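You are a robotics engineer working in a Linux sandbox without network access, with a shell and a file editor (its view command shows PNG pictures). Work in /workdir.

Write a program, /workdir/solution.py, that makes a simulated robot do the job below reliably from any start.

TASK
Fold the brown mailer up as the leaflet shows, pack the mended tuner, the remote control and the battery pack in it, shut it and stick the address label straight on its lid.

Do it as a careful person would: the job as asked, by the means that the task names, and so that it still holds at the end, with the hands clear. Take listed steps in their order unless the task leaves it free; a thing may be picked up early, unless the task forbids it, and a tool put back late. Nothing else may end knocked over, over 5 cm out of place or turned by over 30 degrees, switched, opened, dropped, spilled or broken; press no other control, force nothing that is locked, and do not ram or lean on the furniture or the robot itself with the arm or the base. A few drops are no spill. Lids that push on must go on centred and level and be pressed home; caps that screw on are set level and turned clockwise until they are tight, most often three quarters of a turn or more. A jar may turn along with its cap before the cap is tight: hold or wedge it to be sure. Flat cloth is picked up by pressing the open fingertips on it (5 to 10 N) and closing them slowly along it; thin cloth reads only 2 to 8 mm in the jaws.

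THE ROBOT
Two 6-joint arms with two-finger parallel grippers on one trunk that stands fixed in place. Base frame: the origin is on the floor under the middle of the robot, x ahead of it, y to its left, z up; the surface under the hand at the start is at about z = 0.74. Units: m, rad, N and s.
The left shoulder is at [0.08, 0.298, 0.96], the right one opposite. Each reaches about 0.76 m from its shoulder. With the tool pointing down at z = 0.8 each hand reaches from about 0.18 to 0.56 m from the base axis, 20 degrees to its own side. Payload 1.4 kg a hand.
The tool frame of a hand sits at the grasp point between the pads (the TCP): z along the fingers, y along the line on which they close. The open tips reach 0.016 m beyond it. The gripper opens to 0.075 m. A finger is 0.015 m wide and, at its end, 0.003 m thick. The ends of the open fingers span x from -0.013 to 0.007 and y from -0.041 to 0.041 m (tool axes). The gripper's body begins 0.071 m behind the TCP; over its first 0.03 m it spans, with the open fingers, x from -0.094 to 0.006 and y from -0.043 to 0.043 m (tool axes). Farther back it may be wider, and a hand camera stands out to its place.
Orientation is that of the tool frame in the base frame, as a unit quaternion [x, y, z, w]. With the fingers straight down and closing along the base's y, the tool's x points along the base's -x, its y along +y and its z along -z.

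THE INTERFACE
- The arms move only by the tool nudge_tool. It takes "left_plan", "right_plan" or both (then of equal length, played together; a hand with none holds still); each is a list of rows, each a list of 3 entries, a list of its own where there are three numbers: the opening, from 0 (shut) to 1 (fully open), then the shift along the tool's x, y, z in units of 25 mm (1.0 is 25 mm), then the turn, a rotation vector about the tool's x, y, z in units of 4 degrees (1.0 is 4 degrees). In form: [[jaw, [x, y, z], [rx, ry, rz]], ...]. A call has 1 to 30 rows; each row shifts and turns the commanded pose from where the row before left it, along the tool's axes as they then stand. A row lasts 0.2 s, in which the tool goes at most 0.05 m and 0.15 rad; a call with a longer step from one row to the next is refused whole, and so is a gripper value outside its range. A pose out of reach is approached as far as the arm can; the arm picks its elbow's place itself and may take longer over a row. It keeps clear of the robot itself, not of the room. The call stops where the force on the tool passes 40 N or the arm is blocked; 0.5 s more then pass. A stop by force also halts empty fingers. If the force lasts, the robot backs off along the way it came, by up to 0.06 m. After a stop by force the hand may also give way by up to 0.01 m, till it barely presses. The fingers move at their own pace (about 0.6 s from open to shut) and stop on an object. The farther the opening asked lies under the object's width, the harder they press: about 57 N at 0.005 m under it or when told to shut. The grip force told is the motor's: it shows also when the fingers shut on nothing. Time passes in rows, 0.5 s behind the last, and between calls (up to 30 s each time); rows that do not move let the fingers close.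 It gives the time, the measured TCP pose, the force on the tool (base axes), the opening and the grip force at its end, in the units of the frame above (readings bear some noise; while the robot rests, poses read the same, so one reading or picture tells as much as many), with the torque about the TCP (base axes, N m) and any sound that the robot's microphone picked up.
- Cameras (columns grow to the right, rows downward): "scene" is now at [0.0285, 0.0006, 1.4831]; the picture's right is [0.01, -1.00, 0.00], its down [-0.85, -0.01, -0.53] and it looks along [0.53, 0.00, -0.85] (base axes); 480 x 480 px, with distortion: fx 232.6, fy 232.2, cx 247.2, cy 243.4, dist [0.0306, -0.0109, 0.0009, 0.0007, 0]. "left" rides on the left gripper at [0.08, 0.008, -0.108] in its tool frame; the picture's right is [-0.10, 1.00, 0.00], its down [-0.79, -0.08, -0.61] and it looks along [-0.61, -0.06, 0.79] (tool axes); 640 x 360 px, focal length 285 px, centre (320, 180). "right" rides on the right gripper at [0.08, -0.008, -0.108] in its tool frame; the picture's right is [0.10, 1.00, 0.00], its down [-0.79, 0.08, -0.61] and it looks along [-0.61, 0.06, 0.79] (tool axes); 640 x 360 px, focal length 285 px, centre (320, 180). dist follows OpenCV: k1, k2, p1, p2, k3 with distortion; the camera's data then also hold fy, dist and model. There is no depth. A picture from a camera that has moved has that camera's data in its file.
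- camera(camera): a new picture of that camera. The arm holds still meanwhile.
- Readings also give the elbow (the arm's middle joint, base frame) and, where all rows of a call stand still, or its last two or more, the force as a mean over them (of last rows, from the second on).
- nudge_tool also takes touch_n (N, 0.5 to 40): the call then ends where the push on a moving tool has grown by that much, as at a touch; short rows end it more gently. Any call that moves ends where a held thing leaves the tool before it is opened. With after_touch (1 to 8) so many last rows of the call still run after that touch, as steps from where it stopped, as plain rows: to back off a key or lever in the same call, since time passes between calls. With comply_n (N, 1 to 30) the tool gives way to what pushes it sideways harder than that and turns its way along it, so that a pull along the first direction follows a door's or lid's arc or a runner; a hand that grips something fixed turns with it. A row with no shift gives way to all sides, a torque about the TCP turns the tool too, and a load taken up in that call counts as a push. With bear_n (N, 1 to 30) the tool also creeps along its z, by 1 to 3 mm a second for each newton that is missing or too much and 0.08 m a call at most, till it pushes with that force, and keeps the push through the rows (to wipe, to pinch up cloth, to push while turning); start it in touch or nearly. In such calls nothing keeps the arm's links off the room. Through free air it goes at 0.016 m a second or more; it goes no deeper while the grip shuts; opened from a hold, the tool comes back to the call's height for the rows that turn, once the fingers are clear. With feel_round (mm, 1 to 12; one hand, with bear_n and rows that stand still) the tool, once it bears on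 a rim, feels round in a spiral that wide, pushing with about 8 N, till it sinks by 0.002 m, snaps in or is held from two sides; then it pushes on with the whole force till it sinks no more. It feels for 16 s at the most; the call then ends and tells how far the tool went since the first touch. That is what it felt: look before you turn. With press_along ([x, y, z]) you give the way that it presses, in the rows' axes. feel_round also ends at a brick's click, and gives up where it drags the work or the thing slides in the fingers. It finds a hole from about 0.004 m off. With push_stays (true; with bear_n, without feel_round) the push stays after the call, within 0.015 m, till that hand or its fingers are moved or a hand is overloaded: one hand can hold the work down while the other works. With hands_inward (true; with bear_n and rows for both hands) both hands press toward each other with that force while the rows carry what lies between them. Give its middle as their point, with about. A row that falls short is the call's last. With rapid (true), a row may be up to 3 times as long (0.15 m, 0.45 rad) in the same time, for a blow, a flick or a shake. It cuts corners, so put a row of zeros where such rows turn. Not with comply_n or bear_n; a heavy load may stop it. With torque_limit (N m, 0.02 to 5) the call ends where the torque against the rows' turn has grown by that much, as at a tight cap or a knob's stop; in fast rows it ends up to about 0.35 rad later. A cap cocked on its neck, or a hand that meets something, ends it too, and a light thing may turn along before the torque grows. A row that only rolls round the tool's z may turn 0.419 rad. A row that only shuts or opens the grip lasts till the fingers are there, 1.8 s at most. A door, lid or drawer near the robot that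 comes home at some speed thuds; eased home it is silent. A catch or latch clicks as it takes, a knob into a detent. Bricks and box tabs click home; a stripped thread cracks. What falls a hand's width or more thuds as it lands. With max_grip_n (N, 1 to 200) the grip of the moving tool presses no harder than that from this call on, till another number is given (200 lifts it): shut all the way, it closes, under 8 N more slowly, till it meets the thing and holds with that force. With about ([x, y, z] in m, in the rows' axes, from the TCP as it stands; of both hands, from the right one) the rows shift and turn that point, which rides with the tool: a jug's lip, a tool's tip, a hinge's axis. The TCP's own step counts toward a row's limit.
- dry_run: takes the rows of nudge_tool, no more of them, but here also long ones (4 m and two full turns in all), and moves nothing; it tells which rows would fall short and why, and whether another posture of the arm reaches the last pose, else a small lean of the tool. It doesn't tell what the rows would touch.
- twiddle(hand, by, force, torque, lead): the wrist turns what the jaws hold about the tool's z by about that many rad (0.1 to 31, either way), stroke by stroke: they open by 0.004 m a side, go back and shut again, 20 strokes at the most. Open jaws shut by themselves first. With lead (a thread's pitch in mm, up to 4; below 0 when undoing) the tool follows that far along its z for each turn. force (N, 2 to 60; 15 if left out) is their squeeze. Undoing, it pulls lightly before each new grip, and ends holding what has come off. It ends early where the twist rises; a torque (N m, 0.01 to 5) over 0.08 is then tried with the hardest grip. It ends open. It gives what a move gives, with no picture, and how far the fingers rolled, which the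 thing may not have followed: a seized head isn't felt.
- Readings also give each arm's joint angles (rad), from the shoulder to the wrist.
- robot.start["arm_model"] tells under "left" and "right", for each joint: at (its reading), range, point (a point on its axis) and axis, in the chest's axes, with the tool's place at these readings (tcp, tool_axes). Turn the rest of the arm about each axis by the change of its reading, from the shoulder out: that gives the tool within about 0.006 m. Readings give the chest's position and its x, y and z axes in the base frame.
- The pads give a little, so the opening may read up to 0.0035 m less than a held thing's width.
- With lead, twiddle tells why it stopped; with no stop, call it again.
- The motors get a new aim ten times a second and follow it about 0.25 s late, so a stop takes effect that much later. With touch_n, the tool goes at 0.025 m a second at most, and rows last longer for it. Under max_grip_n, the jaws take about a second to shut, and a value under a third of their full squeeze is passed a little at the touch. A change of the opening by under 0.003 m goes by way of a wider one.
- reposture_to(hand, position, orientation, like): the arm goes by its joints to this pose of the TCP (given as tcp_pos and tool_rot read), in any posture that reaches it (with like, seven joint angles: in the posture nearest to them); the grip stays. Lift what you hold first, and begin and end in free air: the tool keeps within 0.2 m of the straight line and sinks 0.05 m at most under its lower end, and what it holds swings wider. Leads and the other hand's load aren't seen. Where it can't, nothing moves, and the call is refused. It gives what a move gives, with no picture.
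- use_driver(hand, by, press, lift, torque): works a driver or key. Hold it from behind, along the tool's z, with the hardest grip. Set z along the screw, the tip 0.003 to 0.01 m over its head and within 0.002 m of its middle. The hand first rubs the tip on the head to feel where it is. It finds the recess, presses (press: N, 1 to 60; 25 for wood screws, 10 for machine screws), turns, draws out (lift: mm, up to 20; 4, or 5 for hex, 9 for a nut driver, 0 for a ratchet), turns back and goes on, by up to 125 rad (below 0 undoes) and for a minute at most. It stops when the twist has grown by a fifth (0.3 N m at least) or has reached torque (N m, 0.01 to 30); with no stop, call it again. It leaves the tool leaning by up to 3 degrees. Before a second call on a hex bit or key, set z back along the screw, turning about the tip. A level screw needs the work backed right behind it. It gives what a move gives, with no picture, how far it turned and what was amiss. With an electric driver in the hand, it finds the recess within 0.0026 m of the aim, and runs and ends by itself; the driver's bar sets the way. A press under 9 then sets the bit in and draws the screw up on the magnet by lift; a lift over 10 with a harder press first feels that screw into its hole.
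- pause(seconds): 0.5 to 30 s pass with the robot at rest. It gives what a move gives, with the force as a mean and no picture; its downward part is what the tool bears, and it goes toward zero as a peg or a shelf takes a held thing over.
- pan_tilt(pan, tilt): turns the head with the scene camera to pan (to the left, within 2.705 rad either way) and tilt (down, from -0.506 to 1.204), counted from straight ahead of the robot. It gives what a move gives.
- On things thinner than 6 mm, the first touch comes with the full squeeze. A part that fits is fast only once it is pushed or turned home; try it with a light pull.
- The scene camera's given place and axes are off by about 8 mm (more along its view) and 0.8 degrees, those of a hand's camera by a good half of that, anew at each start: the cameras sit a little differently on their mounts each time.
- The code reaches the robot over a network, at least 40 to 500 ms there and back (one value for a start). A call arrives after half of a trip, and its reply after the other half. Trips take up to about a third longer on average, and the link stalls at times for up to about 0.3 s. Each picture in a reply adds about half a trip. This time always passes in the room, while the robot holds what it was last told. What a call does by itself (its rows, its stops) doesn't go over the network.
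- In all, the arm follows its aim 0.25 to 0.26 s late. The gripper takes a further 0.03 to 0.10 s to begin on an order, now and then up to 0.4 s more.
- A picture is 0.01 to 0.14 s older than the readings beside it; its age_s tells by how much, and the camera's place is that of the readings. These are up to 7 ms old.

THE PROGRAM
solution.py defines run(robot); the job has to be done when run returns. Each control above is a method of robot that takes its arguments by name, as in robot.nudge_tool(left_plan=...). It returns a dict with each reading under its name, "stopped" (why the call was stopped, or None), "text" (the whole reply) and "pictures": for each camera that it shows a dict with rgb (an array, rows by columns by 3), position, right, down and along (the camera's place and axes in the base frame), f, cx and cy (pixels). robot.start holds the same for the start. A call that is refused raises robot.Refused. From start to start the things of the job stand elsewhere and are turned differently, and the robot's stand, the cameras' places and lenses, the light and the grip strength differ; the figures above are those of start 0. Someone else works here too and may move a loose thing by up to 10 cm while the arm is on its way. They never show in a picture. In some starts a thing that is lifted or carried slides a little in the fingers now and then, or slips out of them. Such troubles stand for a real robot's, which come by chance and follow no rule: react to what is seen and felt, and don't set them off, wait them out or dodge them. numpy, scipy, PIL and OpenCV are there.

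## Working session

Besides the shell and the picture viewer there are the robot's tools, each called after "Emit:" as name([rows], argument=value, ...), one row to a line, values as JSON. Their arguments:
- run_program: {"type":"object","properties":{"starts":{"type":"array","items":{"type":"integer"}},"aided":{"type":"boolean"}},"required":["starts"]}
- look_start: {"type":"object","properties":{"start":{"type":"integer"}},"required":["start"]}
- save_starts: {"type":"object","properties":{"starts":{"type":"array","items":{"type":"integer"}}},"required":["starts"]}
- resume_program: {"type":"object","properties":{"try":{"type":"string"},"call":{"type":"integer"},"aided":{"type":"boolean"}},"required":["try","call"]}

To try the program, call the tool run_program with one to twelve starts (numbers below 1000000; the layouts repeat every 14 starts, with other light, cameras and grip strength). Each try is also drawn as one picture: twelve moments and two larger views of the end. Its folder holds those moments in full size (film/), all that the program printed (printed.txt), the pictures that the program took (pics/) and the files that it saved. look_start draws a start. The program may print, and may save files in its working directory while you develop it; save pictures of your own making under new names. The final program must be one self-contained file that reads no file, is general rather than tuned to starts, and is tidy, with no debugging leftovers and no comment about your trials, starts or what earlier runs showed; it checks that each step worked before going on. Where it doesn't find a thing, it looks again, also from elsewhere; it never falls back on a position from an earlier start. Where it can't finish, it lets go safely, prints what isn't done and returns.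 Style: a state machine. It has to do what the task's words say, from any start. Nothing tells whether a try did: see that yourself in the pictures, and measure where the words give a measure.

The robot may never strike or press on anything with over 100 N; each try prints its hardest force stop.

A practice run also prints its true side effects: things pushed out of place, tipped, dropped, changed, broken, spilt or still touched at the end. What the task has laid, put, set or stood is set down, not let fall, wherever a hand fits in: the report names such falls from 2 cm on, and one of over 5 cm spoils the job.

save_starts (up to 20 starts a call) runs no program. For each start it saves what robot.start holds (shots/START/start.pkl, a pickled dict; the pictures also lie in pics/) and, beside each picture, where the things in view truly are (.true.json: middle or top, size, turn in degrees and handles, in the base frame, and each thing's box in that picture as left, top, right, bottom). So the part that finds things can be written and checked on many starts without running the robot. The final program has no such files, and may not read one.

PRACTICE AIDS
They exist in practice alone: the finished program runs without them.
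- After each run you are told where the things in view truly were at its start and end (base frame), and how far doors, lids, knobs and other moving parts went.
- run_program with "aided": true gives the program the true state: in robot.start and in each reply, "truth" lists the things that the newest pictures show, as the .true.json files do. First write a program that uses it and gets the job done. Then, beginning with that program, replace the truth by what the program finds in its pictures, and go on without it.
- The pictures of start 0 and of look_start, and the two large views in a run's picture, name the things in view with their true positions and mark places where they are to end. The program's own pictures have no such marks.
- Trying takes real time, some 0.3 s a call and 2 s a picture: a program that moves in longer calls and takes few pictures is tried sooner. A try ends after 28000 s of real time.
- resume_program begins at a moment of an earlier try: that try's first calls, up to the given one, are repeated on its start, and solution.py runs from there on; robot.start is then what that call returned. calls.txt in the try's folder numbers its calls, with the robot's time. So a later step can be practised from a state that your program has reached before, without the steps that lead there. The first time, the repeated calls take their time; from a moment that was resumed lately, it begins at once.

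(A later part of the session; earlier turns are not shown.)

```bash
cd /workdir && cat src/e_bench.py src/g_walls.py
```

```text
# ---------------------------------------------------------------- working at the mailer

TABLE = 0.74
WINGS = LEFT_WING, RIGHT_WING = ("wing", 1), ("wing", -1)


class Bench(Body):
    def __init__(self, robot):
        super().__init__(robot)
        self.head, self.box, self.folds = None, None, dict.fromkeys(PANELS, 0.0)
        self.fast = {}  # the folds that can no longer move
        self.gains = dict.fromkeys((*HANDS, "scene"), np.ones(3))  # of red, green and blue, by camera
        self.visits, self.failures = Counter(), Counter()  # by state

    def parked(self, arm):
        return Pose([0.28, arm.side * 0.42, 1.0], ori(arm.side * 20, 12), JAW_MAX)

    def park(self):
        self.move({arm: self.parked(arm) for arm in self.both}, speed=0.2)

    def look(self, arm=None):
        """A picture from a hand or from the head, with the robot's own parts marked."""
        if not self.still:
            self.settle()
            self.regain_aims()
            self.settle()
        name = arm.hand if arm else "scene"
        picture = self.robot.camera(camera=name)["pictures"][name]
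        view = HandView(picture, arm) if arm else View(picture)
        view.balance(self.gains[name])
        if self.head and not arm:
            view.p, view.R = self.head
        grey = view.rgb[..., 0] < 1.5 * view.rgb[..., 2] + 10
        view.robot = grown(silhouette(view, [SLAB] + self.left.parts() + self.right.parts()), 8 if arm else 3) & grey
        return view

    def measure_colours(self, camera, views):
        """Takes the colour cast out of a camera's pictures, by the flat blank that some of them show."""
        card = self.box.patch((-0.06, 0.24), (-0.09, 0.09), CARD)
        self.gains[camera] = CARD_COLOUR / np.median(np.vstack([view.samples(card, view.raw) for view in views]), 0)
        for view in views:
            view.balance(self.gains[camera])

    def viewpoint(self, arm, target, turn, pitch, roll, distance):
        """A pose in which the hand's camera looks at a point, pitched no further than the arm needs."""
        for more in range(0, 60, 5):
            R = ori(arm.bearing(target) + arm.side * turn, pitch + more, arm.side * roll)
            pose = Pose(target - R @ (CAMERA + distance * unit([-0.61, 0, 0.79])), R, JAW_MAX)
            pose.p += [max(0, 0.2 - (pose.p + R @ CAMERA)[0], 0.22 - (pose.p + R @ WRIST)[0]), 0, max(0, target[2] + 0.05 - pose.p[2])]
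            if arm.reaches(pose):
                break
        return pose

    def find_blank(self):
        """The head looks for the flat blank; gives its picture."""
        self.park()
        for pan, tilt in ((0.0, 1.05), (0.15, 1.15), (-0.15, 0.95)):
            self.take(self.robot.pan_tilt(pan=pan, tilt=tilt))
            self.head, self.box, self.still = None, Frame([0.35, 0, TABLE], 0), False
            view = self.look()
            self.measure_colours("scene", [view])
            self.box = match_creases(view, self.box, 0.2, np.arange(-50, 51, 2))[0]
            self.measure_colours("scene", [view])
            if read_blank(view, self.box):
                return view
        raise Failed("the flat mailer is not to be seen")

    def measure_arms(self):
        """Each hand's camera looks at the blank from several sides, which tells where the fingers truly are."""
        views = {arm: [] for arm in self.both}
        for arm in self.both:
            nearer = min(0, 0.4 * arm.side * self.box.o[1]) * vec(1, -arm.side, 0) + 0.01 * self.failures["survey"] * X
            for u, v, *outlook in ((0.0, 0.0, 15, -15, -10, 0.26), (0.01, 0.03, -25, 5, 20, 0.22), (0.03, 0.0, 5, -10, 70, 0.22),
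                                   (0.0, -0.05, 5, 20, 0, 0.23), (0.11, 0.02, 25, 0, -20, 0.24), (0.02, 0.08, 30, -10, -40, 0.21)):
                self.move({arm: self.viewpoint(arm, self.box.out([u, arm.side * v, 0]) + nearer, *outlook)}, speed=0.18)
                views[arm].append(self.look(arm))
            self.measure_colours(arm.hand, views[arm])
            self.move({arm: arm.goal.but(by=0.08 * Z)}, {arm: self.parked(arm)}, speed=0.2)
        read = [view for arm in self.both for view in read_hand_views(views[arm], self.box)]
        self.box = fit_arms(read, self.box, {arm: find_fingertips(views[arm]) for arm in self.both})
        require(len(agreeing(read, self.box)) >= 8, "the two hands' pictures of the mailer do not agree")

    def measure_head(self, earlier):
        """Places the head's camera by the blank, which must not have moved since an earlier picture; gives the new one."""
        view = self.look()
        require(read_blank(view, self.box) and np.median(np.abs(line_misses(view, self.box, earlier.seen))) < 0.6,
                "the mailer moved while the arms were measured")
        self.head = view.p, view.R
        return view

    def match_mailer(self, reach, guesses):
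        """All cameras look where the mailer lies and how its panels stand, searching from guessed folds by {panel: degrees either way}."""
        views = [self.look(arm) for arm in (*self.both, None)]
        reach = {panel: deg for panel, deg in reach.items() if panel not in self.fast}
        frame, folds, fit = max((track_mailer(views, self.box, {**guess, **self.fast}, reach) for guess in guesses), key=lambda found: found[2])
        require(fit > 0.2, "the mailer does not look as it should")
        self.box = frame
        self.folds.update({panel: folds[panel] for panel in ("lid", *WINGS, *reach)} | self.fast)
        return views

    def locate(self, *loose, within=0.05):
        """Looks at the mailer; the loose panels may stand well off where they are expected."""
        before = self.box
        self.match_mailer({"back": 6} | {panel: {"back": 12, "front": 12, "lid": 18}.get(panel, 32) for panel in loose}, [self.folds])
        require(np.linalg.norm(self.box.o - before.o) < within, "the mailer has moved")

    # -- poses and small skills

    def at(self, p, R, jaw=0.0, push=(0, 0, 0), finger=0):
        """A pose given in the mailer's axes; with finger 1 or -1, p is the place of that fingertip."""
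        R = self.box.R @ R
        return Pose(self.box.out(p) - finger * jaw / 2 * R[:, 1], R, jaw, self.box.R @ vec(*push))

    def on(self, panel, folds, p, R, jaw=0.0, push=(0, 0, 0), finger=0):
        """A pose given on the flat blank, carried along with a panel."""
        turn, shift = placement(panel, folds)
        return self.at(turn @ vec(*p) + shift, turn @ R, jaw, turn @ vec(*push), finger)

    def hold_down(self, arm, pose, force):
        self.move({arm: pose.but(0.018 * Z)}, speed=0.1)
        self.move({arm: pose}, speed=0.025)
        self.move({arm: pose.but(push=-force * Z)})

    def let_up(self, arm, height=0.03):
        self.move({arm: arm.goal.but()}, {arm: arm.goal.but(height * Z)})

    def let_go(self, arms, jaw):
        """Hands ease off where they are and open."""
        self.move({arm: arm.now for arm in arms}, lead=0)
        self.move({arm: arm.goal.but(jaw=jaw) for arm in arms}, rest=3, lead=0, max_grip_n=200)

    def lies_at(self, goal, distance=0.012, angle=4):
        return np.linalg.norm(goal.o - self.box.o) < distance and abs(goal.yaw - self.box.yaw) < angle

    def slide(self, arms, goal, down=0.0):
        """Hands that have hold of the mailer slide it to a frame."""
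        start = self.box
        grips = {arm: (start.into(arm.goal.p), start.R.T @ arm.goal.R, arm.goal.jaw, -down * Z) for arm in arms}
        keys = []
        for share in np.linspace(0.2, 1, 5):
            self.box = start.toward(goal, share)
            keys.append({arm: self.at(*grip) for arm, grip in grips.items()})
        self.move(*keys, speed=0.07)

    def slide_home(self, arm, goal):
        """A hand that has hold of the mailer slides it till it is seen to lie at a frame."""
        for _ in range(3):
            if self.lies_at(goal):
                return
            self.slide([arm], goal)
            self.locate()

    def bear_on(self, arm, force):
        """A hand that has hold of the mailer presses it down where it lies. It ends going down, or its friction would eat the push."""
        self.move({arm: arm.goal.but(push=-0.75 * force * Z)}, speed=0.04)
        self.move({arm: arm.goal.but(arm.now.p - arm.goal.p, push=arm.goal.push)}, rest=0, lead=0)
        self.move({arm: arm.goal.but(-0.0015 * Z, push=-force * Z)})

    def drag(self, goal, u, v, z):
        """Both hands press on the mailer, one each side of its middle, and slide it to a frame."""
        def spot(arm, share):
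            return self.box.toward(goal, share).out([u, arm.side * v, z])

        def hands(share, up=0.0, down=0.0, pull=0.0):
            return {arm: Pose(spot(arm, share) + up * Z, ori(-arm.side * 60, 24), 0.0,
                              pull * unit(spot(arm, share + 0.01) - spot(arm, share)) - down * Z) for arm in self.both}

        for _ in range(3):
            if self.lies_at(goal):
                return
            self.move(hands(0, 0.06), speed=0.2)
            self.locate()
            self.move(hands(0, 0.012))
            self.move(hands(0), hands(0, down=4), speed=0.025)
            self.move(*[hands(share, down=4, pull=2) for share in np.linspace(0, 1, 6)], speed=0.06)
            self.catch_up(self.both)
            self.move(hands(1), hands(1, 0.07))
            self.box = goal
            self.locate(within=0.2)
        require(self.lies_at(goal, 0.02, 7), "the mailer could not be slid into place")


# ---------------------------------------------------------------- the back and front walls

ONE_CARD = (0.0014, 0.0045)  # what the jaws read on one layer of card
SET_WALL = 54  # a wall that rests steeper than this has been bent far over
WALL_SWING = ((15, 32, -22), (30, 28, -15), (50, 22, -5), (70, 10, 14), (86, 0, 30))  # back wall, wing and slant of the fingers


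def holds(arm, widths):
    return widths[0] < arm.width < widths[1]


class Walls(Bench):
    wall_is_set = False

    def side_is_up(self, arm):
        return self.folds["outer", arm.side] > 20

    @property
    def front_wall_grip(self):
        """Where along the front wall the left hand takes it, and the fingers' pitch."""
        return (0.07, 15) if self.side_is_up(self.left) else (0.04, 38)

    def by_wing(self, arm, back, lid, wing, slant, jaw=0.0, push=(0, 0, 0), out=0.0, u=0.192):
        """A pinch on the hand's own wing of the lid, the fingers slanting toward the wall."""
        s, out = arm.side, out - 0.014
        pose = self.on(("wing", s), {"back": back, "lid": lid, ("wing", s): wing},
                       (u + out * sind(slant), s * (0.135 + out * cosd(slant)), CARD / 2), ori(-s * (90 + slant), 90, -s * 90), jaw)
        return pose.but(push=self.box.R @ vec(*push))

    def at_wing_edge(self, tilt, deg, along=0.0, down=0.0, beyond=0.0, above=0.0):
        """The left hand's outer finger against the edge of its wing, bent by deg, pushing along the card."""
        ray, normal = vec(0, cosd(deg), sind(deg)), vec(0, -sind(deg), cosd(deg))
        push = crease_moment(deg, 0.114) / 0.065 * normal * (along > 0) - along * ray - down * Z
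        return {self.left: self.at(vec(0.208, 0.092, 0.002 + above) + (0.065 + beyond) * ray, rot(X, -tilt) @ ori(0, 18), JAW_MAX, push, 1)}

    def on_flat_lid(self):
        return self.at((0.195, -0.025, 0.005), ori(45, 33))

    def square_blank(self):
        self.drag(self.flat_place, 0.05, 0.11, 0.004)
        return "bend_wing"

    def bend_wing(self):
        """The right hand holds the lid down. The left one lifts the wing's edge by friction, till a fingertip fits under it."""
        left, right = self.both
        edge = self.at_wing_edge
        self.move({right: self.on_flat_lid().but(0.05 * Z), **edge(10, 0, beyond=0.01, above=0.06)}, speed=0.2)
        self.locate(LEFT_WING)
        self.hold_down(right, self.on_flat_lid(), 14)
        for force in (8, 9, 7, 8, 10, 6) * 2:
            if self.folds[LEFT_WING] > 4:
                break
            self.move(edge(10, 0, beyond=0.008, above=0.025), edge(10, 0, beyond=0.006, above=0.01))
            self.move(edge(10, 0, beyond=0.006), speed=0.02)
            self.move(*[edge(10, 0, along, down) for along, down in ((1, 0), (1, 7), (2, 0), (2, 7), (force - 1, 5), (force, 2))], speed=0.04)
            self.move(edge(10, 15, force), edge(8, 34, force))
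            slipped = (left.goal.p - left.now.p) @ self.box.R[:, 1] > 0.015
            self.move(edge(10, 16, 3.0), edge(10, 16, beyond=0.012))
            if slipped:
                self.locate(LEFT_WING)
            else:
                self.folds[LEFT_WING] = 6
        require(self.folds[LEFT_WING] > 4, "the wing's edge could not be lifted from the table")
        if self.folds[LEFT_WING] < 27:
            self.move(edge(22, 0, beyond=0.005, above=0.012))
            self.move(edge(22, 0, beyond=0.002), speed=0.02)
            self.move(edge(22, 0, 2, beyond=-0.002), edge(22, 12, 4, beyond=-0.003, above=-0.008), speed=0.04, rest=0)
            self.move(edge(20, 35, 3, above=-0.012), edge(15, 62, 1, above=-0.02), speed=0.07)
            self.catch_up([left])
            self.move(edge(15, 30, beyond=0.015))
            self.folds[LEFT_WING] = 27
        return "take_wing"

    def take_wing(self):
        left, right = self.both
        self.move({left: self.by_wing(left, 0, 0, 35, -25, 0.04, out=0.05)}, speed=0.2)
        self.locate(LEFT_WING)
        require(self.folds[LEFT_WING] > 15, "the wing does not stay bent")
        bent = max(35, self.folds[LEFT_WING])
        self.move({left: self.by_wing(left, 0, 0, bent, -25, 0.04, out=0.045).but(-0.015 * Z)})
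        self.move({left: self.by_wing(left, 0, 0, bent, -25, 0.03, out=0.02).but(-0.003 * Z)},
                  {left: self.by_wing(left, 0, 0, bent, -25, 0.012).but(0.002 * Z)}, speed=0.05)
        self.move({left: self.by_wing(left, 0, 0, 35, -25)}, speed=0.03, rest=6, max_grip_n=25)
        require(holds(left, ONE_CARD), "the wing is not between the fingers")
        self.folds[LEFT_WING] = 33
        self.let_up(right)
        return "raise_back_wall"

    def retake_wing(self):
        """A hand takes its wing where the half-raised back wall holds it in the air."""
        self.wall_is_set = self.folds["back"] > SET_WALL

        def pinch(hand, jaw=0.0, out=0.0):
            back, lid = self.folds["back"], self.folds["lid"]
            slant = 21 if self.wall_is_set else np.interp(back + lid, *np.transpose(WALL_SWING)[::2])
            return self.by_wing(hand, back, lid, max(self.folds["wing", hand.side], 44 - 0.8 * (back + lid), -5), slant, jaw, out=out)

        def shortfall(hand):
            return max(hand.falls_short(pinch(hand, out=out)) for out in (0.0, 0.05))

        def round_wing(jaw, out=0.0):
            return {arm: pinch(arm, jaw, out)}

        if not self.wall_is_set:
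            self.drag(Frame(self.flat_place.o + 0.02 * X, 0), 0.0, 0.11, 0.004)
        elif self.box.o[0] > self.near_place.o[0] + 0.01 and shortfall(self.right) > 0.003:
            self.draw_by_floor()
        arm = self.right if self.wall_is_set and shortfall(self.right) < shortfall(self.left) + 0.008 else self.left
        self.move({arm: self.at((0.02, arm.side * 0.24, 0.17), ori(-arm.side * 70, 45), 0.06)}, round_wing(0.06, 0.06), speed=0.15)
        self.locate("back", "lid")
        self.move(round_wing(0.06, 0.05), round_wing(0.05 if self.wall_is_set else 0.03), speed=0.06)
        self.grip([arm], 0.0, 60 if self.wall_is_set else 25, rest=6)
        require(holds(arm, ONE_CARD), "the wing is not between the fingers")
        if not self.wall_is_set:
            return "raise_back_wall"
        if arm is self.right:
            return "raise_front_wall"
        self.slide([arm], self.near_place)
        return "set_back_wall"

    def draw_by_floor(self):
        """The left hand draws the mailer nearer by its floor."""
        left = self.left

        def on_floor():
            return self.at((-0.02, -0.005, 0.005), ori(-15, 15))

        self.move({left: on_floor().but(0.14 * Z)}, speed=0.2)
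        self.hold_down(left, on_floor(), 4)
        self.slide([left], Frame(self.near_place.o, self.box.yaw), 4)
        self.catch_up([left])
        self.let_up(left, 0.14)
        self.locate()
        self.park()

    def raise_back_wall(self):
        """The left hand swings lid and wall up by the wing while the right one holds the floor."""
        left, right = self.both

        def on_floor():
            return self.at((-0.015, 0.04, 0.005), ori(55, 32))

        self.move({right: on_floor().but(0.03 * Z)}, speed=0.2)
        self.hold_down(right, on_floor(), 14)
        self.move(*[{left: self.by_wing(left, back, min(10, back / 3), wing, slant, push=1.8 * vec(-sind(back), 0, cosd(back)))}
                    for back, wing, slant in WALL_SWING if back > self.folds["back"]], speed=0.06, max_grip_n=12)
        self.move({left: self.by_wing(left, 84, 3, 0, 30, push=(-1.5, 0, -4))}, max_grip_n=60, rest=3)
        require(holds(left, ONE_CARD), "the wing slipped from the fingers")
        self.folds.update({"back": 82, "lid": 5, LEFT_WING: 2})
        self.let_up(right)
        return "set_back_wall"

    def set_back_wall(self):
        """Held by both wings the wall is bent far over, to stay up, and the lid a little back, out of the sides' way."""
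        left, right = self.both

        def wings(back, lid, push=(0, 0, 0)):
            return {left: self.by_wing(left, back, lid, min(lid, 0), 30, push=push), right: self.by_wing(right, back, lid, 0, max(24, 0.29 * (back + lid)), push=push)}

        def open_at(out):
            return {right: self.by_wing(right, self.folds["back"], self.folds["lid"], 0, 28, 0.06, out=out)}

        self.move({right: self.at((-0.03, -0.1, 0.1), ori(55, 35, 30), 0.06)}, open_at(0.06), speed=0.15)
        self.locate("back")
        self.move(open_at(0.05), open_at(0), speed=0.08)
        self.grip([right], 0.0, 60, rest=5)
        require(all(holds(arm, ONE_CARD) for arm in self.both), "a wing is not between the fingers")
        self.move(wings(80, 0))
        if not self.wall_is_set:
            self.box = self.near_place
            self.move(wings(80, 0), speed=0.06)
            self.folds["back"] = 72
            self.locate("back")
            self.move(wings(85, 3, (-1.5, 0, -5)), wings(100, 8, (-2, 0, -5)), wings(118, 6, (-1.5, 0, -3.5)), wings(136, 7, (-1, 0, -2.8)), speed=0.06, rest=4)
            self.move(wings(130, -26, (-1, 0, -4)), speed=0.05, rest=3)
            self.move(wings(110, -10, (-1, 0, -2)), wings(88, -6), speed=0.06)
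        self.box = self.fold_place
        self.move(wings(88, -6, (0.4, 0, 0)), speed=0.06)
        self.move({left: self.by_wing(left, 86, -7, 0, 30, 0.06)}, rest=4, max_grip_n=200)
        self.move({left: self.by_wing(left, 88, -7, 0, 25, 0.06, out=0.052)}, {left: self.at((-0.03, 0.17, 0.15), ori(-75, 40), JAW_MAX)}, speed=0.15)
        self.folds.update({"back": 84, "lid": -7, LEFT_WING: -3})
        return "raise_front_wall"

    def raise_front_wall(self):
        """The right hand lifts its side of the mailer by the wing, so that the left one can take the front wall and turn it up."""
        left, right = self.both

        def lifted(deg, down=0.0):
            pivot, turn = self.box.out((0, 0.16, 0)), rot(self.box.R[:, 0], -deg)
            return {right: Pose(pivot + turn @ (level.p - pivot), turn @ level.R, 0.0, -down * Z)}

        def under(u, z, tilt, jaw=JAW_MAX):
            return {left: self.at((u, 0.03, z), rot(Y, -tilt) @ ori(-90, 38), jaw, finger=-1)}

        def wall_at(deg, jaw=0.0, down=0.0, radius=0.041):
            v, pitch = self.front_wall_grip
            return {left: self.at((-0.064 - radius * cosd(deg), v, 0.002 + radius * sind(deg)), rot(Y, deg - 90) @ ori(-90, pitch), jaw, -down * Z)}

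        self.box = self.wall_place
        level = self.by_wing(right, 80, -2, 0, 23)
        for _ in range(3):
            self.move(lifted(6), lifted(0), speed=0.06)
            self.move(under(-0.16, 0.11, 15), speed=0.2)
            self.locate("front", "back")
            if self.folds["front"] > 28:
                self.move(wall_at(max(40, self.folds["front"]), 0.05, radius=0.09), {**lifted(0, 3), **wall_at(48, 0.03)}, speed=0.06)
            else:
                self.move(lifted(22), speed=0.06)
                self.move(under(-0.165, 0.055, 18), under(-0.16, 0.026, 26), speed=0.08)
                self.move(under(-0.137, 0.02, 42), under(-0.105, 0.019, 46), under(-0.104, 0.019, 46, 0.044), speed=0.05)
                self.move({**lifted(10), **under(-0.098, 0.025, 46, 0.016)}, {**lifted(0, 3), **wall_at(46)}, speed=0.04, max_grip_n=40)
            self.move(wall_at(48), rest=4, max_grip_n=40)
            if holds(left, (ONE_CARD[0], 0.01)):
                break
            self.move({**lifted(0), **under(-0.17, 0.05, 30, 0.04)})
        require(holds(left, (ONE_CARD[0], 0.01)), "the front wall is not between the fingers")
        self.move(wall_at(60, down=2), wall_at(75, down=3), wall_at(92, down=4), speed=0.06, max_grip_n=200)
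        require(holds(left, (ONE_CARD[0], 0.01)), "the front wall slipped from the fingers")
        self.move({right: self.by_wing(right, 78, -3, 0, 23, 0.07)}, rest=3)
        self.move({right: self.by_wing(right, 80, -3, 10, 23, 0.07, out=0.055)}, {right: self.at((0.01, -0.19, 0.13), ori(70, 48, 20), 0.06)}, speed=0.15)
        self.folds.update({"front": 86, "back": 71})
        self.locate("front", "back")
        require(self.folds["back"] > SET_WALL, "the back wall does not stay up")
        self.slide_home(left, self.fold_place)
        self.bear_on(left, 8)
        return "hold_right_ears"
```

```bash
cd /workdir && cat src/h_sides.py
```

```text
# ---------------------------------------------------------------- the ears and the side walls

THREE_CARDS = (0.007, 0.0115)
EAR_GAP = 0.0095  # an opening in which two ears can slide
EAR_PUSH = {  # where an ear is pushed, and the fingers' lean and pitch by the ear's angle
    "front": (-0.104, {-10: (46, 24), 60: (56, 22), 120: (62, 12), 165: (66, 3)}),
    "back": (0.095, {-10: (46, 15), 30: (56, 15), 90: (63, 20), 135: (67, 26), 165: (67, 31)})}


def sideways(s, lean, pitch):
    """Fingers pitched forward and leaned so that they point in from the side s."""
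    return rot(X, -s * lean) @ ori(0, pitch)


def rolled(s, outer, over):
    """The folds of a side whose top and inner wall together have come over by an angle."""
    return {("outer", s): outer, ("top", s): min(over, 95), ("inner", s): max(over - 95, 0)}


class Sides(Walls):
    @property
    def rolling_hand(self):
        """The hand whose side is the next to be finished, if any."""
        return next((arm for arm in self.both if ("outer", arm.side) not in self.fast), None)

    def beside(self, arm, u, v, z, lean, pitch, jaw=0.0, push=(0, 0, 0)):
        return {arm: self.at((u, arm.side * v, z), sideways(arm.side, lean, pitch), jaw, push)}

    def astride(self, arm, jaw=0.0, down=0.0, lean=0.0, up=0.0, u=-0.038, pitch=38):
        """The fingers deep on both sides of the hand's own side of the mailer, the palm's edge on its top."""
        s, R = arm.side, ori(0, pitch)
        tip = vec(u, -s * 0.003, 0.069) + R @ vec(-0.006, 0, 0.077 - up)
        return {arm: self.at(s * 0.103 * Y + rot(X, -s * lean) @ tip, rot(X, -s * 1.15 * lean) @ R, jaw, -down * Z)}

    def by_wall(self, arm, jaw=0.0, down=0.0, lean=0.0, up=0.0):
        """A pinch on the middle of the hand's own finished side wall."""
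        s = arm.side
        return {arm: self.at(vec(0.01, s * 0.104, up) + rot(X, -s * lean) @ vec(0, -s * 0.0045, 0.028), rot(X, -s * 1.1 * lean) @ ori(0, 38), jaw, -down * Z)}

    def on_ear(self, arm, wall, deg, load=1.0, radius=0.041):
        s, (u, leans) = arm.side, EAR_PUSH[wall]
        turn, shift = placement((wall + " ear", s), {wall: self.folds[wall], (wall + " ear", s): deg})
        R = sideways(s, *[np.interp(deg, list(leans), column) for column in zip(*leans.values())])
        return {arm: self.at(turn @ vec(u, s * (0.1005 + radius), -0.005) + shift, R, 0.0, load * crease_moment(deg, 0.067) / radius * turn[:, 2])}

    def fold_ear(self, arm, wall, to=174):
        """An ear is folded in; it springs back by about half."""
        ear, rest = (wall + " ear", arm.side), 0.53 * (to - 8)
        for _ in range(3):
            now = self.folds[ear]
            if now > rest - 10:
                return
            self.move(self.beside(arm, 0.0, 0.18, 0.07, 50, 15), self.on_ear(arm, wall, now - 15, 0, 0.08), self.on_ear(arm, wall, now - 30, 0, 0.075), speed=0.15)
            self.locate("back")
            self.move(self.on_ear(arm, wall, now - 30, 0))
            self.move(*[self.on_ear(arm, wall, deg) for deg in np.linspace(now, to, 9)], speed=0.07)
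            place, stuck = self.box, np.linalg.norm(arm.now.p - arm.goal.p) > 0.018
            self.move(*[self.on_ear(arm, wall, deg, load) for deg, load in zip(np.linspace(to, rest - 35, 6), (0.8, 0.6, 0.3, 0, 0, 0))])
            self.folds[ear] = rest
            self.locate(ear)
            if stuck or not self.lies_at(place, 0.02, 10):
                self.folds[ear] = min(now + 15, rest - 20)
                self.slide([self.other(arm)], place, 6)
                self.bear_on(self.other(arm), 14)
        require(self.folds[ear] > rest - 18, "an ear does not stay folded")

    def hold_right_ears(self):
        """The right hand folds its ears in and takes both between its fingers, which holds the two walls up."""
        left, right = self.both
        self.fold_ear(right, "front")
        self.fold_ear(right, "back", 130)
        self.move(self.beside(right, -0.005, 0.17, 0.08, 45, 25), self.beside(right, -0.01, 0.13, 0.105, 10, 35, 0.07), self.beside(right, -0.01, 0.112, 0.105, 0, 38, 0.07))
        self.locate("back")
        self.move(self.beside(right, 0.03, 0.11, 0.036, 0, 50, 0.07), speed=0.08)
        self.move(self.beside(right, 0.032, 0.1, 0.032, 0, 50, EAR_GAP), rest=3, speed=0.012)
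        self.move(self.astride(right, EAR_GAP, pitch=52), self.astride(right, EAR_GAP, 6, pitch=54), speed=0.025)
        self.move({left: left.goal.but(jaw=0.04)}, rest=4, max_grip_n=200)
        self.move({left: left.goal.but(self.box.R @ vec(0, 0.03, 0.06))})
        return "square_back_wall"

    def square_back_wall(self):
        """The left hand pulls the wall upright by the lid's wing, the right one clamps its ears, and the lid is bent back out of the sides' way."""
        left, right = self.both

        def round_wing(back, jaw, out=0.0, wing=20, u=0.192):
            return {left: self.by_wing(left, back, self.folds["lid"], wing, 18, jaw, out=out, u=u)}

        def push_lid_back(by, u):
            self.move({left: left.goal.but(by * self.box.R[:, 0])}, speed=0.06)
            self.move(round_wing(89, 0.06, 0.012, u=u), round_wing(89, 0.06, 0.055, u=u),
                      {left: self.at((0.0, 0.19, 0.15 if self.side_is_up(left) else 0.11), ori(-70, 50, -30))}, speed=0.15)
            self.locate("back")

        self.move({left: self.at((-0.02, 0.17, 0.14), ori(-70, 45), 0.06)}, round_wing(self.folds["back"], 0.06, 0.055), speed=0.15)
        self.locate("front", "back")
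        require(self.folds["front"] > 78, "the front wall fell back")
        self.move(round_wing(self.folds["back"], 0.06, 0.045), round_wing(self.folds["back"], 0.06, wing=12), speed=0.08)
        self.move(round_wing(84, 0.006, wing=0), {**round_wing(92, 0.006, wing=0), **self.astride(right, EAR_GAP, 8)}, speed=0.04, rest=2)
        self.folds["back"] = 89
        self.locate("back")
        if self.folds["back"] < 86.5:
            self.move({left: left.goal.but(-min(0.012, 0.12 * cosd(self.folds["back"])) * self.box.R[:, 0])}, speed=0.04)
        self.grip([right], 0.0)
        require(holds(right, ONE_CARD), "the ears are not between the fingers")
        self.move({**self.astride(right, down=9), **round_wing(89, 0.06, 0.012)}, rest=3)
        push_lid_back(0.055, 0.192)
        for by in (0.06, 0.075):
            if self.folds["back"] + self.folds["lid"] > 88:
                self.move(round_wing(89, 0.06, 0.055, u=0.222), speed=0.15)
                self.move(round_wing(89, 0.06, 0.008, u=0.222), speed=0.08)
                push_lid_back(by, 0.222)
        if self.box.o[0] - 0.0035 * self.box.yaw < 0.412:  # the left arm would be cramped
            self.slide([right], self.side_place, 6)
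            self.locate()
        self.bear_on(right, 12)
        return "square_front_wall"

    def square_front_wall(self):
        """Where the front wall has given way under the right palm, the left hand pushes it upright again."""
        def before_wall(u, z, force=0.0):
            v, pitch = self.front_wall_grip
            return {self.left: self.at((u, v, z), ori(-90, pitch), 0.0, force * X)}

        self.match_mailer({"front": 45, "back": 12}, [self.folds])
        if 68 < self.folds["front"] < 85:
            lookout = {self.left: self.left.goal}
            self.move(before_wall(-0.115, 0.13), before_wall(-0.115, 0.055))
            self.move(before_wall(-0.08, 0.055), before_wall(-0.073, 0.055, 4), speed=0.03, rest=4)
            self.move(before_wall(-0.1, 0.055), before_wall(-0.1, 0.13), lookout)
            self.folds["front"] = 86
            self.locate("front", "back")
        require(self.folds["front"] > 76 and self.folds["back"] > 80, "the ears do not hold the walls up")
        return "raise_side"

    def raise_side(self):
        """With the ears in, the holding hand tips the mailer so that the other one gets under the side, and raises it."""
        arm = self.rolling_hand
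        s = arm.side

        def hold(lean):
            return self.astride(self.right, down=9, lean=lean) if arm is self.left else self.by_wall(self.left, down=4 if lean else 12, lean=lean)

        def on_outer(deg, lean, radius, load=1.0):
            turn, shift = placement(("outer", s), {("outer", s): deg})
            return {arm: self.at(turn @ vec(-0.01, s * (0.103 + radius), -0.004) + shift, sideways(s, lean, 22), 0.0, load * 0.14 / radius * turn[:, 2])}

        if self.side_is_up(arm):
            self.move(self.beside(arm, 0.02, 0.26, 0.15, 35, 20), self.beside(arm, 0.0, 0.24, 0.06, 60, 22), on_outer(28, 65, 0.075, 0))
            self.move(on_outer(55, 70, 0.06, 0), speed=0.06)
            self.folds["outer", s] = 54
            return "roll_side"
        self.fold_ear(arm, "front")
        self.fold_ear(arm, "back")
        self.move(self.beside(arm, 0.0, 0.18, 0.085, 45, 20))
        for lean in (14, 17):
            self.move(self.beside(arm, 0.03, 0.268, 0.1, 28, 20))
            self.locate()
            self.move(hold(lean), speed=0.05)
            self.move(self.beside(arm, 0.03, 0.268, 0.05, 28, 20), self.beside(arm, 0.02, 0.225, 0.048, 40, 22), speed=0.06)
            self.move({**hold(10), **self.beside(arm, 0.0, 0.185, 0.042, 58, 22)}, {**hold(0), **on_outer(42, 68, 0.065)}, speed=0.05)
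            self.folds["outer", s] = 38
            self.locate(("outer", s))
            if self.side_is_up(arm):
                break
            self.move(self.beside(arm, 0.03, 0.268, 0.06, 40, 20))
        require(self.side_is_up(arm), "the finger did not get under the side")
        self.move(on_outer(58, 68, 0.06), on_outer(75, 70, 0.056), on_outer(88, 70, 0.056), speed=0.05)
        require(np.linalg.norm(arm.now.p - arm.goal.p) < 0.03, "the side does not come up")
        self.move(on_outer(55, 70, 0.06, 0), speed=0.06)
        self.folds["outer", s] = 54
        return "roll_side"

    def roll_side(self):
        """One finger leads the inner wall over and down; the other one backs the outer wall, and the two close on them."""
        arm, self.clicks = self.rolling_hand, 0
        s = arm.side

        def lead(outer, over, radius, lean, force):
            turn, shift = placement(("inner", s), rolled(s, outer, over))
            return {arm: self.at(turn @ vec(-0.016, s * (0.1833 + radius), -0.002) + shift, sideways(s, lean, 24), 0.06, force * turn[:, 2], -s)}

        def span(over, below, radius):
            inside = folded(("inner", s), rolled(s, 90, over), (-0.01, s * (0.1833 + radius), -CARD / 2))
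            outside = folded(("outer", s), rolled(s, 90, over), (-0.01, s * (0.1766 - below), 0))
            gap = outside - inside
            lean = np.degrees(np.arctan2(-gap[2], s * gap[1]))
            return {arm: self.at((inside + outside) / 2, sideways(s, lean, 22), np.linalg.norm(gap), -2 * Z)}

        self.move(lead(52, 0, 0.035, 72, 0), speed=0.06, rest=2)
        self.locate(("outer", s))
        self.move(lead(70, 0, 0.036, 72, 1), lead(90, 0, 0.036, 72, 2), lead(90, 35, 0.038, 68, 3), lead(90, 70, 0.042, 45, 3), speed=0.05)
        self.folds.update({("outer", s): 90, ("top", s): 60, ("inner", s): max(12, self.folds["inner", s])})
        self.locate(("top", s))
        self.move(span(95, 0.022, 0.045), span(120, 0.026, 0.048), speed=0.04, max_grip_n=40)
        self.move(span(150, 0.035, 0.048), span(180, 0.045, 0.045), speed=0.04)
        self.grip([arm], 0.0, 40)
        require(holds(arm, THREE_CARDS), "the inner wall did not come down against the ears")
        self.folds.update({("top", s): 90, ("inner", s): 90})
        return "latch_side"

    def retake_side(self):
        self.take_wall(self.rolling_hand)
        return "latch_side"

    def latch_side(self):
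        """The palm presses the rolled side down till its tabs click into the floor, at last with the other hand off, so that the walls can settle."""
        arm = self.rolling_hand

        def clicks_under(force):
            self.move(self.astride(arm, 0.013, force, u=-0.028), speed=0.04)
            self.grip([arm], 0.0, 40)
            self.grip([arm], 0.013, rest=4)
            return self.clicks >= 2

        self.grip([arm], 0.011)
        self.locate()
        self.move(self.astride(arm, 0.011, up=0.02, u=-0.028), speed=0.05)
        self.move(self.astride(arm, 0.011, u=-0.028), self.astride(arm, 0.011, 6, u=-0.028), speed=0.025)
        latched = any(clicks_under(force) for force in (11, 14))
        self.leave_wall(self.other(arm))
        require(latched or any(clicks_under(force) for force in (14, 17, 20, 22, 22)), "the side's tabs did not click home")
        clicks_under(19)
        self.move(self.astride(arm, 0.013, u=-0.028, up=0.004), speed=0.05)
        self.leave_wall(arm)
        return "finish_side"

    def finish_side(self):
        arm = self.rolling_hand
        self.fast |= {"front": 85} | {(name, arm.side): 90 for name in ("front ear", "back ear", "outer", "top", "inner")}
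        return "change_sides" if arm is self.left else "turn_tray"

    def change_sides(self):
        """The left hand holds the mailer by its finished side; the ears of the other one have sprung back."""
        left = self.left
        self.take_wall(left)
        self.move(self.by_wall(left, up=0.002))
        self.slide([left], self.second_place)
        self.move(self.by_wall(left, down=12))
        self.folds.update({ear: min(self.folds[ear], sprung) for ear, sprung in ((("front ear", -1), 75), (("back ear", -1), 63))})
        self.locate()
        return "raise_side"

    def take_wall(self, arm):
        def above(share):
            return {arm: self.by_wall(arm, 0.045)[arm].but(share * self.box.R @ vec(-0.02, 0, 0.075))}

        self.move(above(1), speed=0.18)
        self.locate()
        self.move(above(0.8), self.by_wall(arm, 0.03), speed=0.08)
        self.grip([arm], 0.0)
        require(holds(arm, THREE_CARDS), "the side wall is not between the fingers")

    def leave_wall(self, arm):
        self.let_go([arm], 0.04)
        self.move({arm: arm.goal.but(self.box.R @ vec(-0.025, 0, 0.085))}, speed=0.08)
```

```bash
cd /workdir && cat src/i_goods.py
```

```text
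# ---------------------------------------------------------------- making room and packing

Berth = namedtuple("Berth", "u v lean nudge")  # where a thing is let down, the hand's lean, and how far it is then slid along u
BERTHS = {TUNER: Berth(0.029, 0.028, -15, 0), BATTERY: Berth(0.029, -0.053, -15, 0), REMOTE: Berth(-0.031, 0.011, 9, 0.012)}
PITCHES = sorted(range(-30, 46, 5), key=lambda pitch: abs(pitch - 19))
BLANK_ZONES = (((-0.15, -0.175), (0.34, 0.175)), ((-0.078, -0.267), (0.078, 0.267)))
FOLDING_ZONE = ((-0.12, -0.3), (0.19, 0.275))
TRAY_ZONE = ((-0.12, -0.3), (0.26, 0.21))
HANDY_PLACE = Frame([0.48, 0.33, TABLE], 0)  # for the left hand
PACKING_SPACE = ((-0.058, -0.08), (0.07, 0.09))  # what the lid's flaps leave free


def in_zone(frame, zone, points):
    local = frame.into(points)[..., :2]
    return ((local > zone[0]) & (local < zone[1])).all(-1)


def footprint(thing, frame, ends=0.0, sides=0.0):
    """Points all over a thing's base, with margins."""
    return frame.out(np.mgrid[-1:1:7j, -1:1:5j, 0:1].reshape(3, -1).T * [thing.length / 2 + ends, thing.width / 2 + sides, 0])


def gripped_width(thing, turn):
    return thing.length if turn % 180 else thing.width


def round_thing(thing, frame, turn, pitch):
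    """The open fingers on both sides of a thing."""
    return Pose(frame.o + (0.004 + 0.006 * abs(sind(pitch))) * Z, ori(frame.yaw + turn, pitch), min(JAW_MAX, gripped_width(thing, turn) + 0.026))


def before(pose):
    """The pose from which the hand's camera sees what the fingers are about to take."""
    return pose.but(pose.R @ vec(0.01, 0, -0.07) + 0.015 * Z, JAW_MAX)


def at_berth(thing, box, pitch):
    u, v, lean, _ = BERTHS[thing]
    z = CARD + 0.004 + 0.006 * sind(pitch) + thing.width / 2 * abs(sind(lean))
    return Pose(box.out([u, v, z]), box.R @ rot(Y, lean) @ ori(-90, pitch))


class Goods(Sides):
    def __init__(self, robot):
        super().__init__(robot)
        self.goods = dict.fromkeys(BERTHS)  # where each one lies that is not yet packed
        self.carried, self.trail = None, []  # what the left hand has taken, and the poses by which it has come since

    def map_table(self, view):
        """Keeps the places on the table's level where there is no room: all but wood, card and the goods."""
        points = grid_round(Frame([0.5, 0, TABLE], 0), 0.65, 0.005)
        taken = view.warp(points, colour_layers(view)["solid"]) >= 0
        for thing, frame in self.goods.items():
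            taken &= outside_by(frame, thing, points) > 0.02
        self.taken = points[ndimage.binary_opening(taken, iterations=2)]

    def choose_places(self):
        """The mailer is folded as far to the right as the things there allow."""
        x, y, _ = self.taken.T
        side = np.clip(y[(x > 0.3) & (x < 0.52) & (y < self.box.o[1])].max(initial=-1) + 0.285, -0.05, 0.12)
        depth = x[(x > 0.5) & (np.abs(y - side) < 0.1)].min(initial=1) - 0.345
        self.flat_place = Frame([min(np.clip(self.box.o[0], 0.33, 0.36), max(depth, 0.3)), side, TABLE], 0)
        self.near_place, self.fold_place = (Frame([x, side, TABLE], 25 * side - 1) for x in (0.405, 0.448))
        self.wall_place, self.side_place = Frame([0.44, side, TABLE], -13), Frame([0.44, side, TABLE], -4)
        self.second_place = Frame([0.435, min(side + 0.08, 0.17), TABLE], 0)
        self.closing_place = Frame([0.425, max(side - 0.05, 0), TABLE], 60 * max(side - 0.05, 0))
        packing, labelling = vec(0.42, max(side - 0.07, -0.05), TABLE), vec(0.45, max(side - 0.12, -0.06), TABLE)
        self.packing_place = Frame(packing, self.left.bearing(packing) + 83)
        self.labelling_place = Frame(labelling, self.right.bearing(labelling) - 10)

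    def seek(self, thing, arm, level, view=None):
        """A thing's frame as the head sees it or, failing that, as a hand sees it from several places."""
        frame, match = find_thing(view or self.look(), thing, Frame([0.5, arm.side * 0.2, level], 0), 0.42)
        for x, y in (frame.o[:2], (0.38, 0), (0.72, 0), (0.5, arm.side * 0.45)):
            if match > thing.sure:
                break
            clear = arm.side * self.box.o[1] + 0.33 - 0.4 * max(0, x - 0.44)
            spot = vec(np.clip(x, 0.25, 0.75), arm.side * np.clip(arm.side * y, clear, 0.45), level)
            self.move({arm: self.viewpoint(arm, spot, 0, -15, 0, 0.3)}, speed=0.18)
            frame, match = find_thing(self.look(arm), thing, Frame(spot, 0), 0.25)
        require(match > thing.sure, f"the {thing.name} is not to be seen")
        return frame

    # -- planning

    def grasps(self, thing, frame, turns=(0, 180), pitches=PITCHES):
        """The turns and pitches with which the left hand reaches a thing."""
        for pitch in pitches:
            for turn in turns:
                pose = round_thing(thing, frame, turn, pitch)
                facing = abs(wrap(frame.yaw + turn - self.left.bearing(frame.o))) < 100
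                off_trunk = np.linalg.norm((pose.p + pose.R @ CAMERA)[:2]) > 0.235
                if facing and off_trunk and gripped_width(thing, turn) < 0.06 and self.left.reaches(pose) and self.left.reaches(pose.but(0.06 * Z)):
                    yield turn, pitch

    def packing_pitches(self, thing, box):
        """For each pitch with which a thing may be taken, the one with which it is laid into the mailer."""
        poses = {pitch: at_berth(thing, box, pitch) for pitch in PITCHES if 10 <= pitch <= 35}
        possible = [pitch for pitch, pose in poses.items() if self.left.reaches(pose) and self.left.reaches(pose.but(0.09 * Z))]
        nearest = {pitch: min(possible, key=lambda other: abs(other - pitch), default=25) for pitch in PITCHES}
        return {pitch: other for pitch, other in nearest.items() if thing.length * abs(sind(other - pitch)) < 0.012}

    def free_spots(self, thing, zones):
        """Frames on the table where a thing can wait and be taken again, the handiest first."""
        room = KDTree(np.vstack([self.taken] + [footprint(other, frame) for other, frame in self.goods.items() if other is not thing]))
        spots = []
        for point in grid_round(HANDY_PLACE, 0.22, 0.01).reshape(-1, 3):
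            if room.query(point)[0] < 0.025 or any(in_zone(*zone, point) for zone in zones):
                continue
            for turn in (0, -20, 20, -45, 45):
                frame = Frame(point, self.left.bearing(point) + turn)
                gap = room.query(footprint(thing, frame, 0.0, 0.01))[0].min()
                if gap > 0.01 and not any(in_zone(*zone, footprint(thing, frame, 0.002, 0.002)).any() for zone in zones):
                    spots.append((abs(point[0] - 0.5) + 0.002 * abs(turn) - 6 * min(gap, 0.03), frame))
        return [frame for _, frame in sorted(spots, key=lambda spot: spot[0])]

    def plan_parking(self, thing, grasps, zones):
        """One of the grasps of a thing, a spot outside some zones where it can be taken for packing, and the pose that sets it down there; or None."""
        pitches = list(self.packing_pitches(thing, self.packing_place))
        spots = self.free_spots(thing, zones)
        for handy in (True, False):
            for spot in spots[:40] + spots[40::1 + len(spots) // 80]:
                grasp = next((grasp for turn, pitch in grasps for grasp in self.grasps(thing, spot, (turn, turn + 180), [pitch])), None)
                if grasp and (not handy or any(self.grasps(thing, spot, pitches=pitches))):
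                    return next(one for one in grasps if one[1] == grasp[1] and (one[0] - grasp[0]) % 180 == 0), spot, round_thing(thing, spot, *grasp)
        return None

    # -- handling

    def pick_up(self, thing, turn, pitch):
        """Takes a thing if it still lies where it was seen; tells whether it did."""
        left, expected = self.left, self.goods[thing]
        self.move({left: before(round_thing(thing, expected, turn, pitch))}, speed=0.18)
        frame, match = find_thing(self.look(left), thing, expected, 0.12)
        if match > thing.sure and np.linalg.norm(frame.o - expected.o) < 0.025 and abs(frame.yaw - expected.yaw) < 15:
            pose, width = round_thing(thing, frame, turn, pitch), gripped_width(thing, turn)
            self.move({left: pose.but(0.035 * Z)}, {left: pose.but(0.02 * Z)}, speed=0.08)
            self.move({left: pose}, speed=0.025)
            self.grip([left], 0.0)
            if holds(left, (width - 0.007, width + 0.005)):
                self.carried, self.trail = thing, [pose]
                self.carry(pose.but(0.06 * Z), speed=0.1)
                return True
            self.grip([left], pose.jaw)
            self.let_up(left, 0.06)
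        self.seek_again(thing)
        return False

    def seek_again(self, thing):
        self.move({self.left: self.parked(self.left)}, speed=0.2)
        self.goods[thing] = self.seek(thing, self.left, TABLE)

    def carry(self, *poses, speed=0.15):
        self.move(*[{self.left: pose.but(jaw=0.0)} for pose in poses], speed=speed)
        self.trail += poses
        require(self.left.width > 0.01, f"the {self.carried.name} slipped from the fingers")

    def set_down(self, pose, above, nudge=(0, 0, 0)):
        left = self.left
        self.carry(above)
        self.carry(pose.toward(above, 0.15), speed=0.08)
        self.move(*[{left: pose.but(by, 0.0)} for by in (0.007 * Z, 0.007 * Z + nudge, nudge)], speed=0.025)
        self.grip([left], left.width + 0.007)
        self.carried = None
        self.move({left: above.but(nudge, left.goal.jaw)}, speed=0.1)

    def take_back(self):
        """The left hand goes back the way it came, and lays down what it may still hold."""
        first, above, *rest = self.trail
        try:
            self.carry(*rest[::-1], above, speed=0.1)
            self.set_down(first, above)
        finally:
            self.carried = None

    def shove(self, pose, by, height=0.06):
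        """The shut fingers press on a thing and drag it along."""
        left = self.left
        self.move({left: pose.but(height * Z)}, speed=0.18)
        self.hold_down(left, pose, 3)
        self.move({left: pose.but(by, push=unit(by) - 3 * Z)}, speed=0.05)
        self.let_up(left, height)

    def draw_near(self, thing):
        """A thing that lies where the hand cannot take it is dragged by its near end."""
        left, frame = self.left, self.goods[thing]
        by = 0.12 * unit(HANDY_PLACE.o - frame.o)
        end = max(footprint(thing, frame, -0.015, -thing.width / 2), key=by.dot) + thing.height * Z
        pose = next(filter(left.reaches, [Pose(end, ori(left.bearing(end) - 10, pitch, 90)) for pitch in (*PITCHES, 50, 55, 60)]), None)
        require(pose, f"the {thing.name} is out of reach")
        self.shove(pose, by)
        self.seek_again(thing)

    def move_aside(self, thing, zones):
        """Tries to lay a thing down outside some zones; tells whether there was a way to try."""
        grasps = list(self.grasps(thing, self.goods[thing], (0, 180, 90, 270)))
        plan = grasps and self.plan_parking(thing, grasps, zones)
        if plan:
            grasp, spot, pose = plan
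            if self.pick_up(thing, *grasp):
                self.set_down(pose, pose.but(0.06 * Z))
                self.goods[thing] = spot
        return bool(plan)

    def make_room(self):
        """Goods that lie where the blank is slid or the hands work low are moved aside."""
        zones = [(self.box.toward(self.flat_place, share), zone) for share in np.linspace(0, 1, 5) for zone in BLANK_ZONES]
        zones.append((Frame(self.fold_place.o, 0), FOLDING_ZONE))
        for thing in (REMOTE, TUNER, BATTERY):
            if any(in_zone(*zone, footprint(thing, self.goods[thing])).any() for zone in zones) and self.move_aside(thing, zones):
                return "make_room"
        return "square_blank"

    def carry_tray(self, goal):
        """The right hand slides the open mailer to a frame by its side wall."""
        right = self.right
        for _ in range(3):
            if self.lies_at(goal, 0.015, 5):
                return
            self.take_wall(right)
            self.move(self.by_wall(right, up=0.002))
            self.slide([right], goal)
            self.catch_up([right])
            self.leave_wall(right)
            self.locate(within=0.2)
        require(self.lies_at(goal, 0.025, 8), "the mailer could not be slid into place")

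    def leave_tray(self):
        self.move({self.right: self.at((-0.04, -0.22, 0.13), ori(0, 38), 0.04)}, {self.right: self.parked(self.right)}, speed=0.2)

    def turn_tray(self):
        """The mailer is turned so that the left hand reaches in beside the upright lid."""
        self.move({self.left: self.at((-0.04, 0.22, 0.13), ori(0, 38), 0.04)}, {self.left: self.parked(self.left)}, speed=0.2)
        self.carry_tray(self.packing_place)
        self.leave_tray()
        return "pack"

    def way_in(self):
        """Poses by which the left hand gets round the lid's wing."""
        return [self.at((0.1, 0.31, 0.1), ori(-60, 5), JAW_MAX), self.at((-0.01, 0.25, 0.125), ori(-80, 5), JAW_MAX)]

    def pack(self):
        left = self.left
        self.move({left: self.parked(left)}, speed=0.2)
        thing = next(iter(self.goods), None)
        if thing is None:
            return "bend_lid_wings"
        self.goods[thing] = self.seek(thing, left, TABLE)
        pitches = self.packing_pitches(thing, self.box)
        grasp = next(self.grasps(thing, self.goods[thing], pitches=list(pitches)), None)
        if grasp is None:
            if not self.move_aside(thing, [(self.box, TRAY_ZONE)]):
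                self.draw_near(thing)
        elif self.pick_up(thing, *grasp):
            self.carry(*self.way_in())
            self.locate()
            berth, pose, along = BERTHS[thing], at_berth(thing, self.box, pitches[grasp[1]]), self.box.R[:, 0]
            self.set_down(pose, pose.but(0.105 * Z - 0.5 * berth.u * along), berth.nudge * along)
            self.goods[thing] = Frame(pose.p, self.box.yaw - 90)
            return "check_inside"
        return "pack"

    def find_inside(self, thing):
        """A thing's frame on the mailer's floor as the left hand sees it, or None."""
        left = self.left
        self.move({left: self.viewpoint(left, self.box.out((-0.01, -0.06, 0)), -7, -15, 0, 0.3)})
        view = self.look(left)
        frame, match = find_thing(view, thing, Frame(self.box.out(CARD * Z), self.box.yaw - 90), 0.08)
        shown = view.warp(footprint(thing, frame, -0.005, -0.005)[None] + thing.height * Z, colour_layers(view)[thing.colour]).mean()
        return frame if match > thing.sure - 0.5 and shown > 0.2 else None

    def reach_in(self):
        """What has slipped from the fingers may lie in the mailer."""
        self.move(*[{self.left: pose} for pose in self.way_in()], speed=0.2)
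        return "check_inside"

    def check_inside(self):
        """A thing that lies in the mailer is packed, once it has been dragged out of the flaps' way."""
        thing = next(iter(self.goods))
        frame = self.find_inside(thing)
        if frame or in_zone(self.box, PACKING_SPACE, self.goods[thing].o):
            del self.goods[thing]
        for _ in range(2):
            if not frame or in_zone(self.box, PACKING_SPACE, footprint(thing, frame)).all():
                break
            outline, top = [self.box.into(footprint(thing, frame, inset, inset))[:, :2] for inset in (0, -0.013)]
            ways = np.clip(outline, *PACKING_SPACE) - outline
            worst = np.linalg.norm(ways, axis=1).argmax()
            u, v = np.clip(top[worst], (-0.045, -0.065), (0.04, 0.07))
            self.shove(self.at((u, v, CARD + thing.height), rot(Y, -350 * u) @ ori(-90, 20 - 150 * v)),
                       self.box.R @ vec(*ways[worst] + 0.008 * unit(ways[worst]), 0), 0.09)
            frame = self.find_inside(thing)
        if not self.goods:
            self.close_up()
        self.move(*[{self.left: pose} for pose in self.way_in()[::-1]], speed=0.2)
        return "pack"

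    def close_up(self):
        """The shut fingers go down behind the front wall and push the goods back, which leaves room for the tuck flap."""
        def finger(u, z):
            return {self.left: self.at((u, 0, z), rot(Y, 12) @ ori(-90, 22))}

        self.move(finger(-0.033, 0.1), speed=0.15)
        self.move(finger(-0.05, 0.032), speed=0.08)
        self.move(finger(-0.055, 0.013), finger(-0.038, 0.013), speed=0.025)
        self.move(finger(-0.045, 0.03), finger(-0.03, 0.11), speed=0.1)
```

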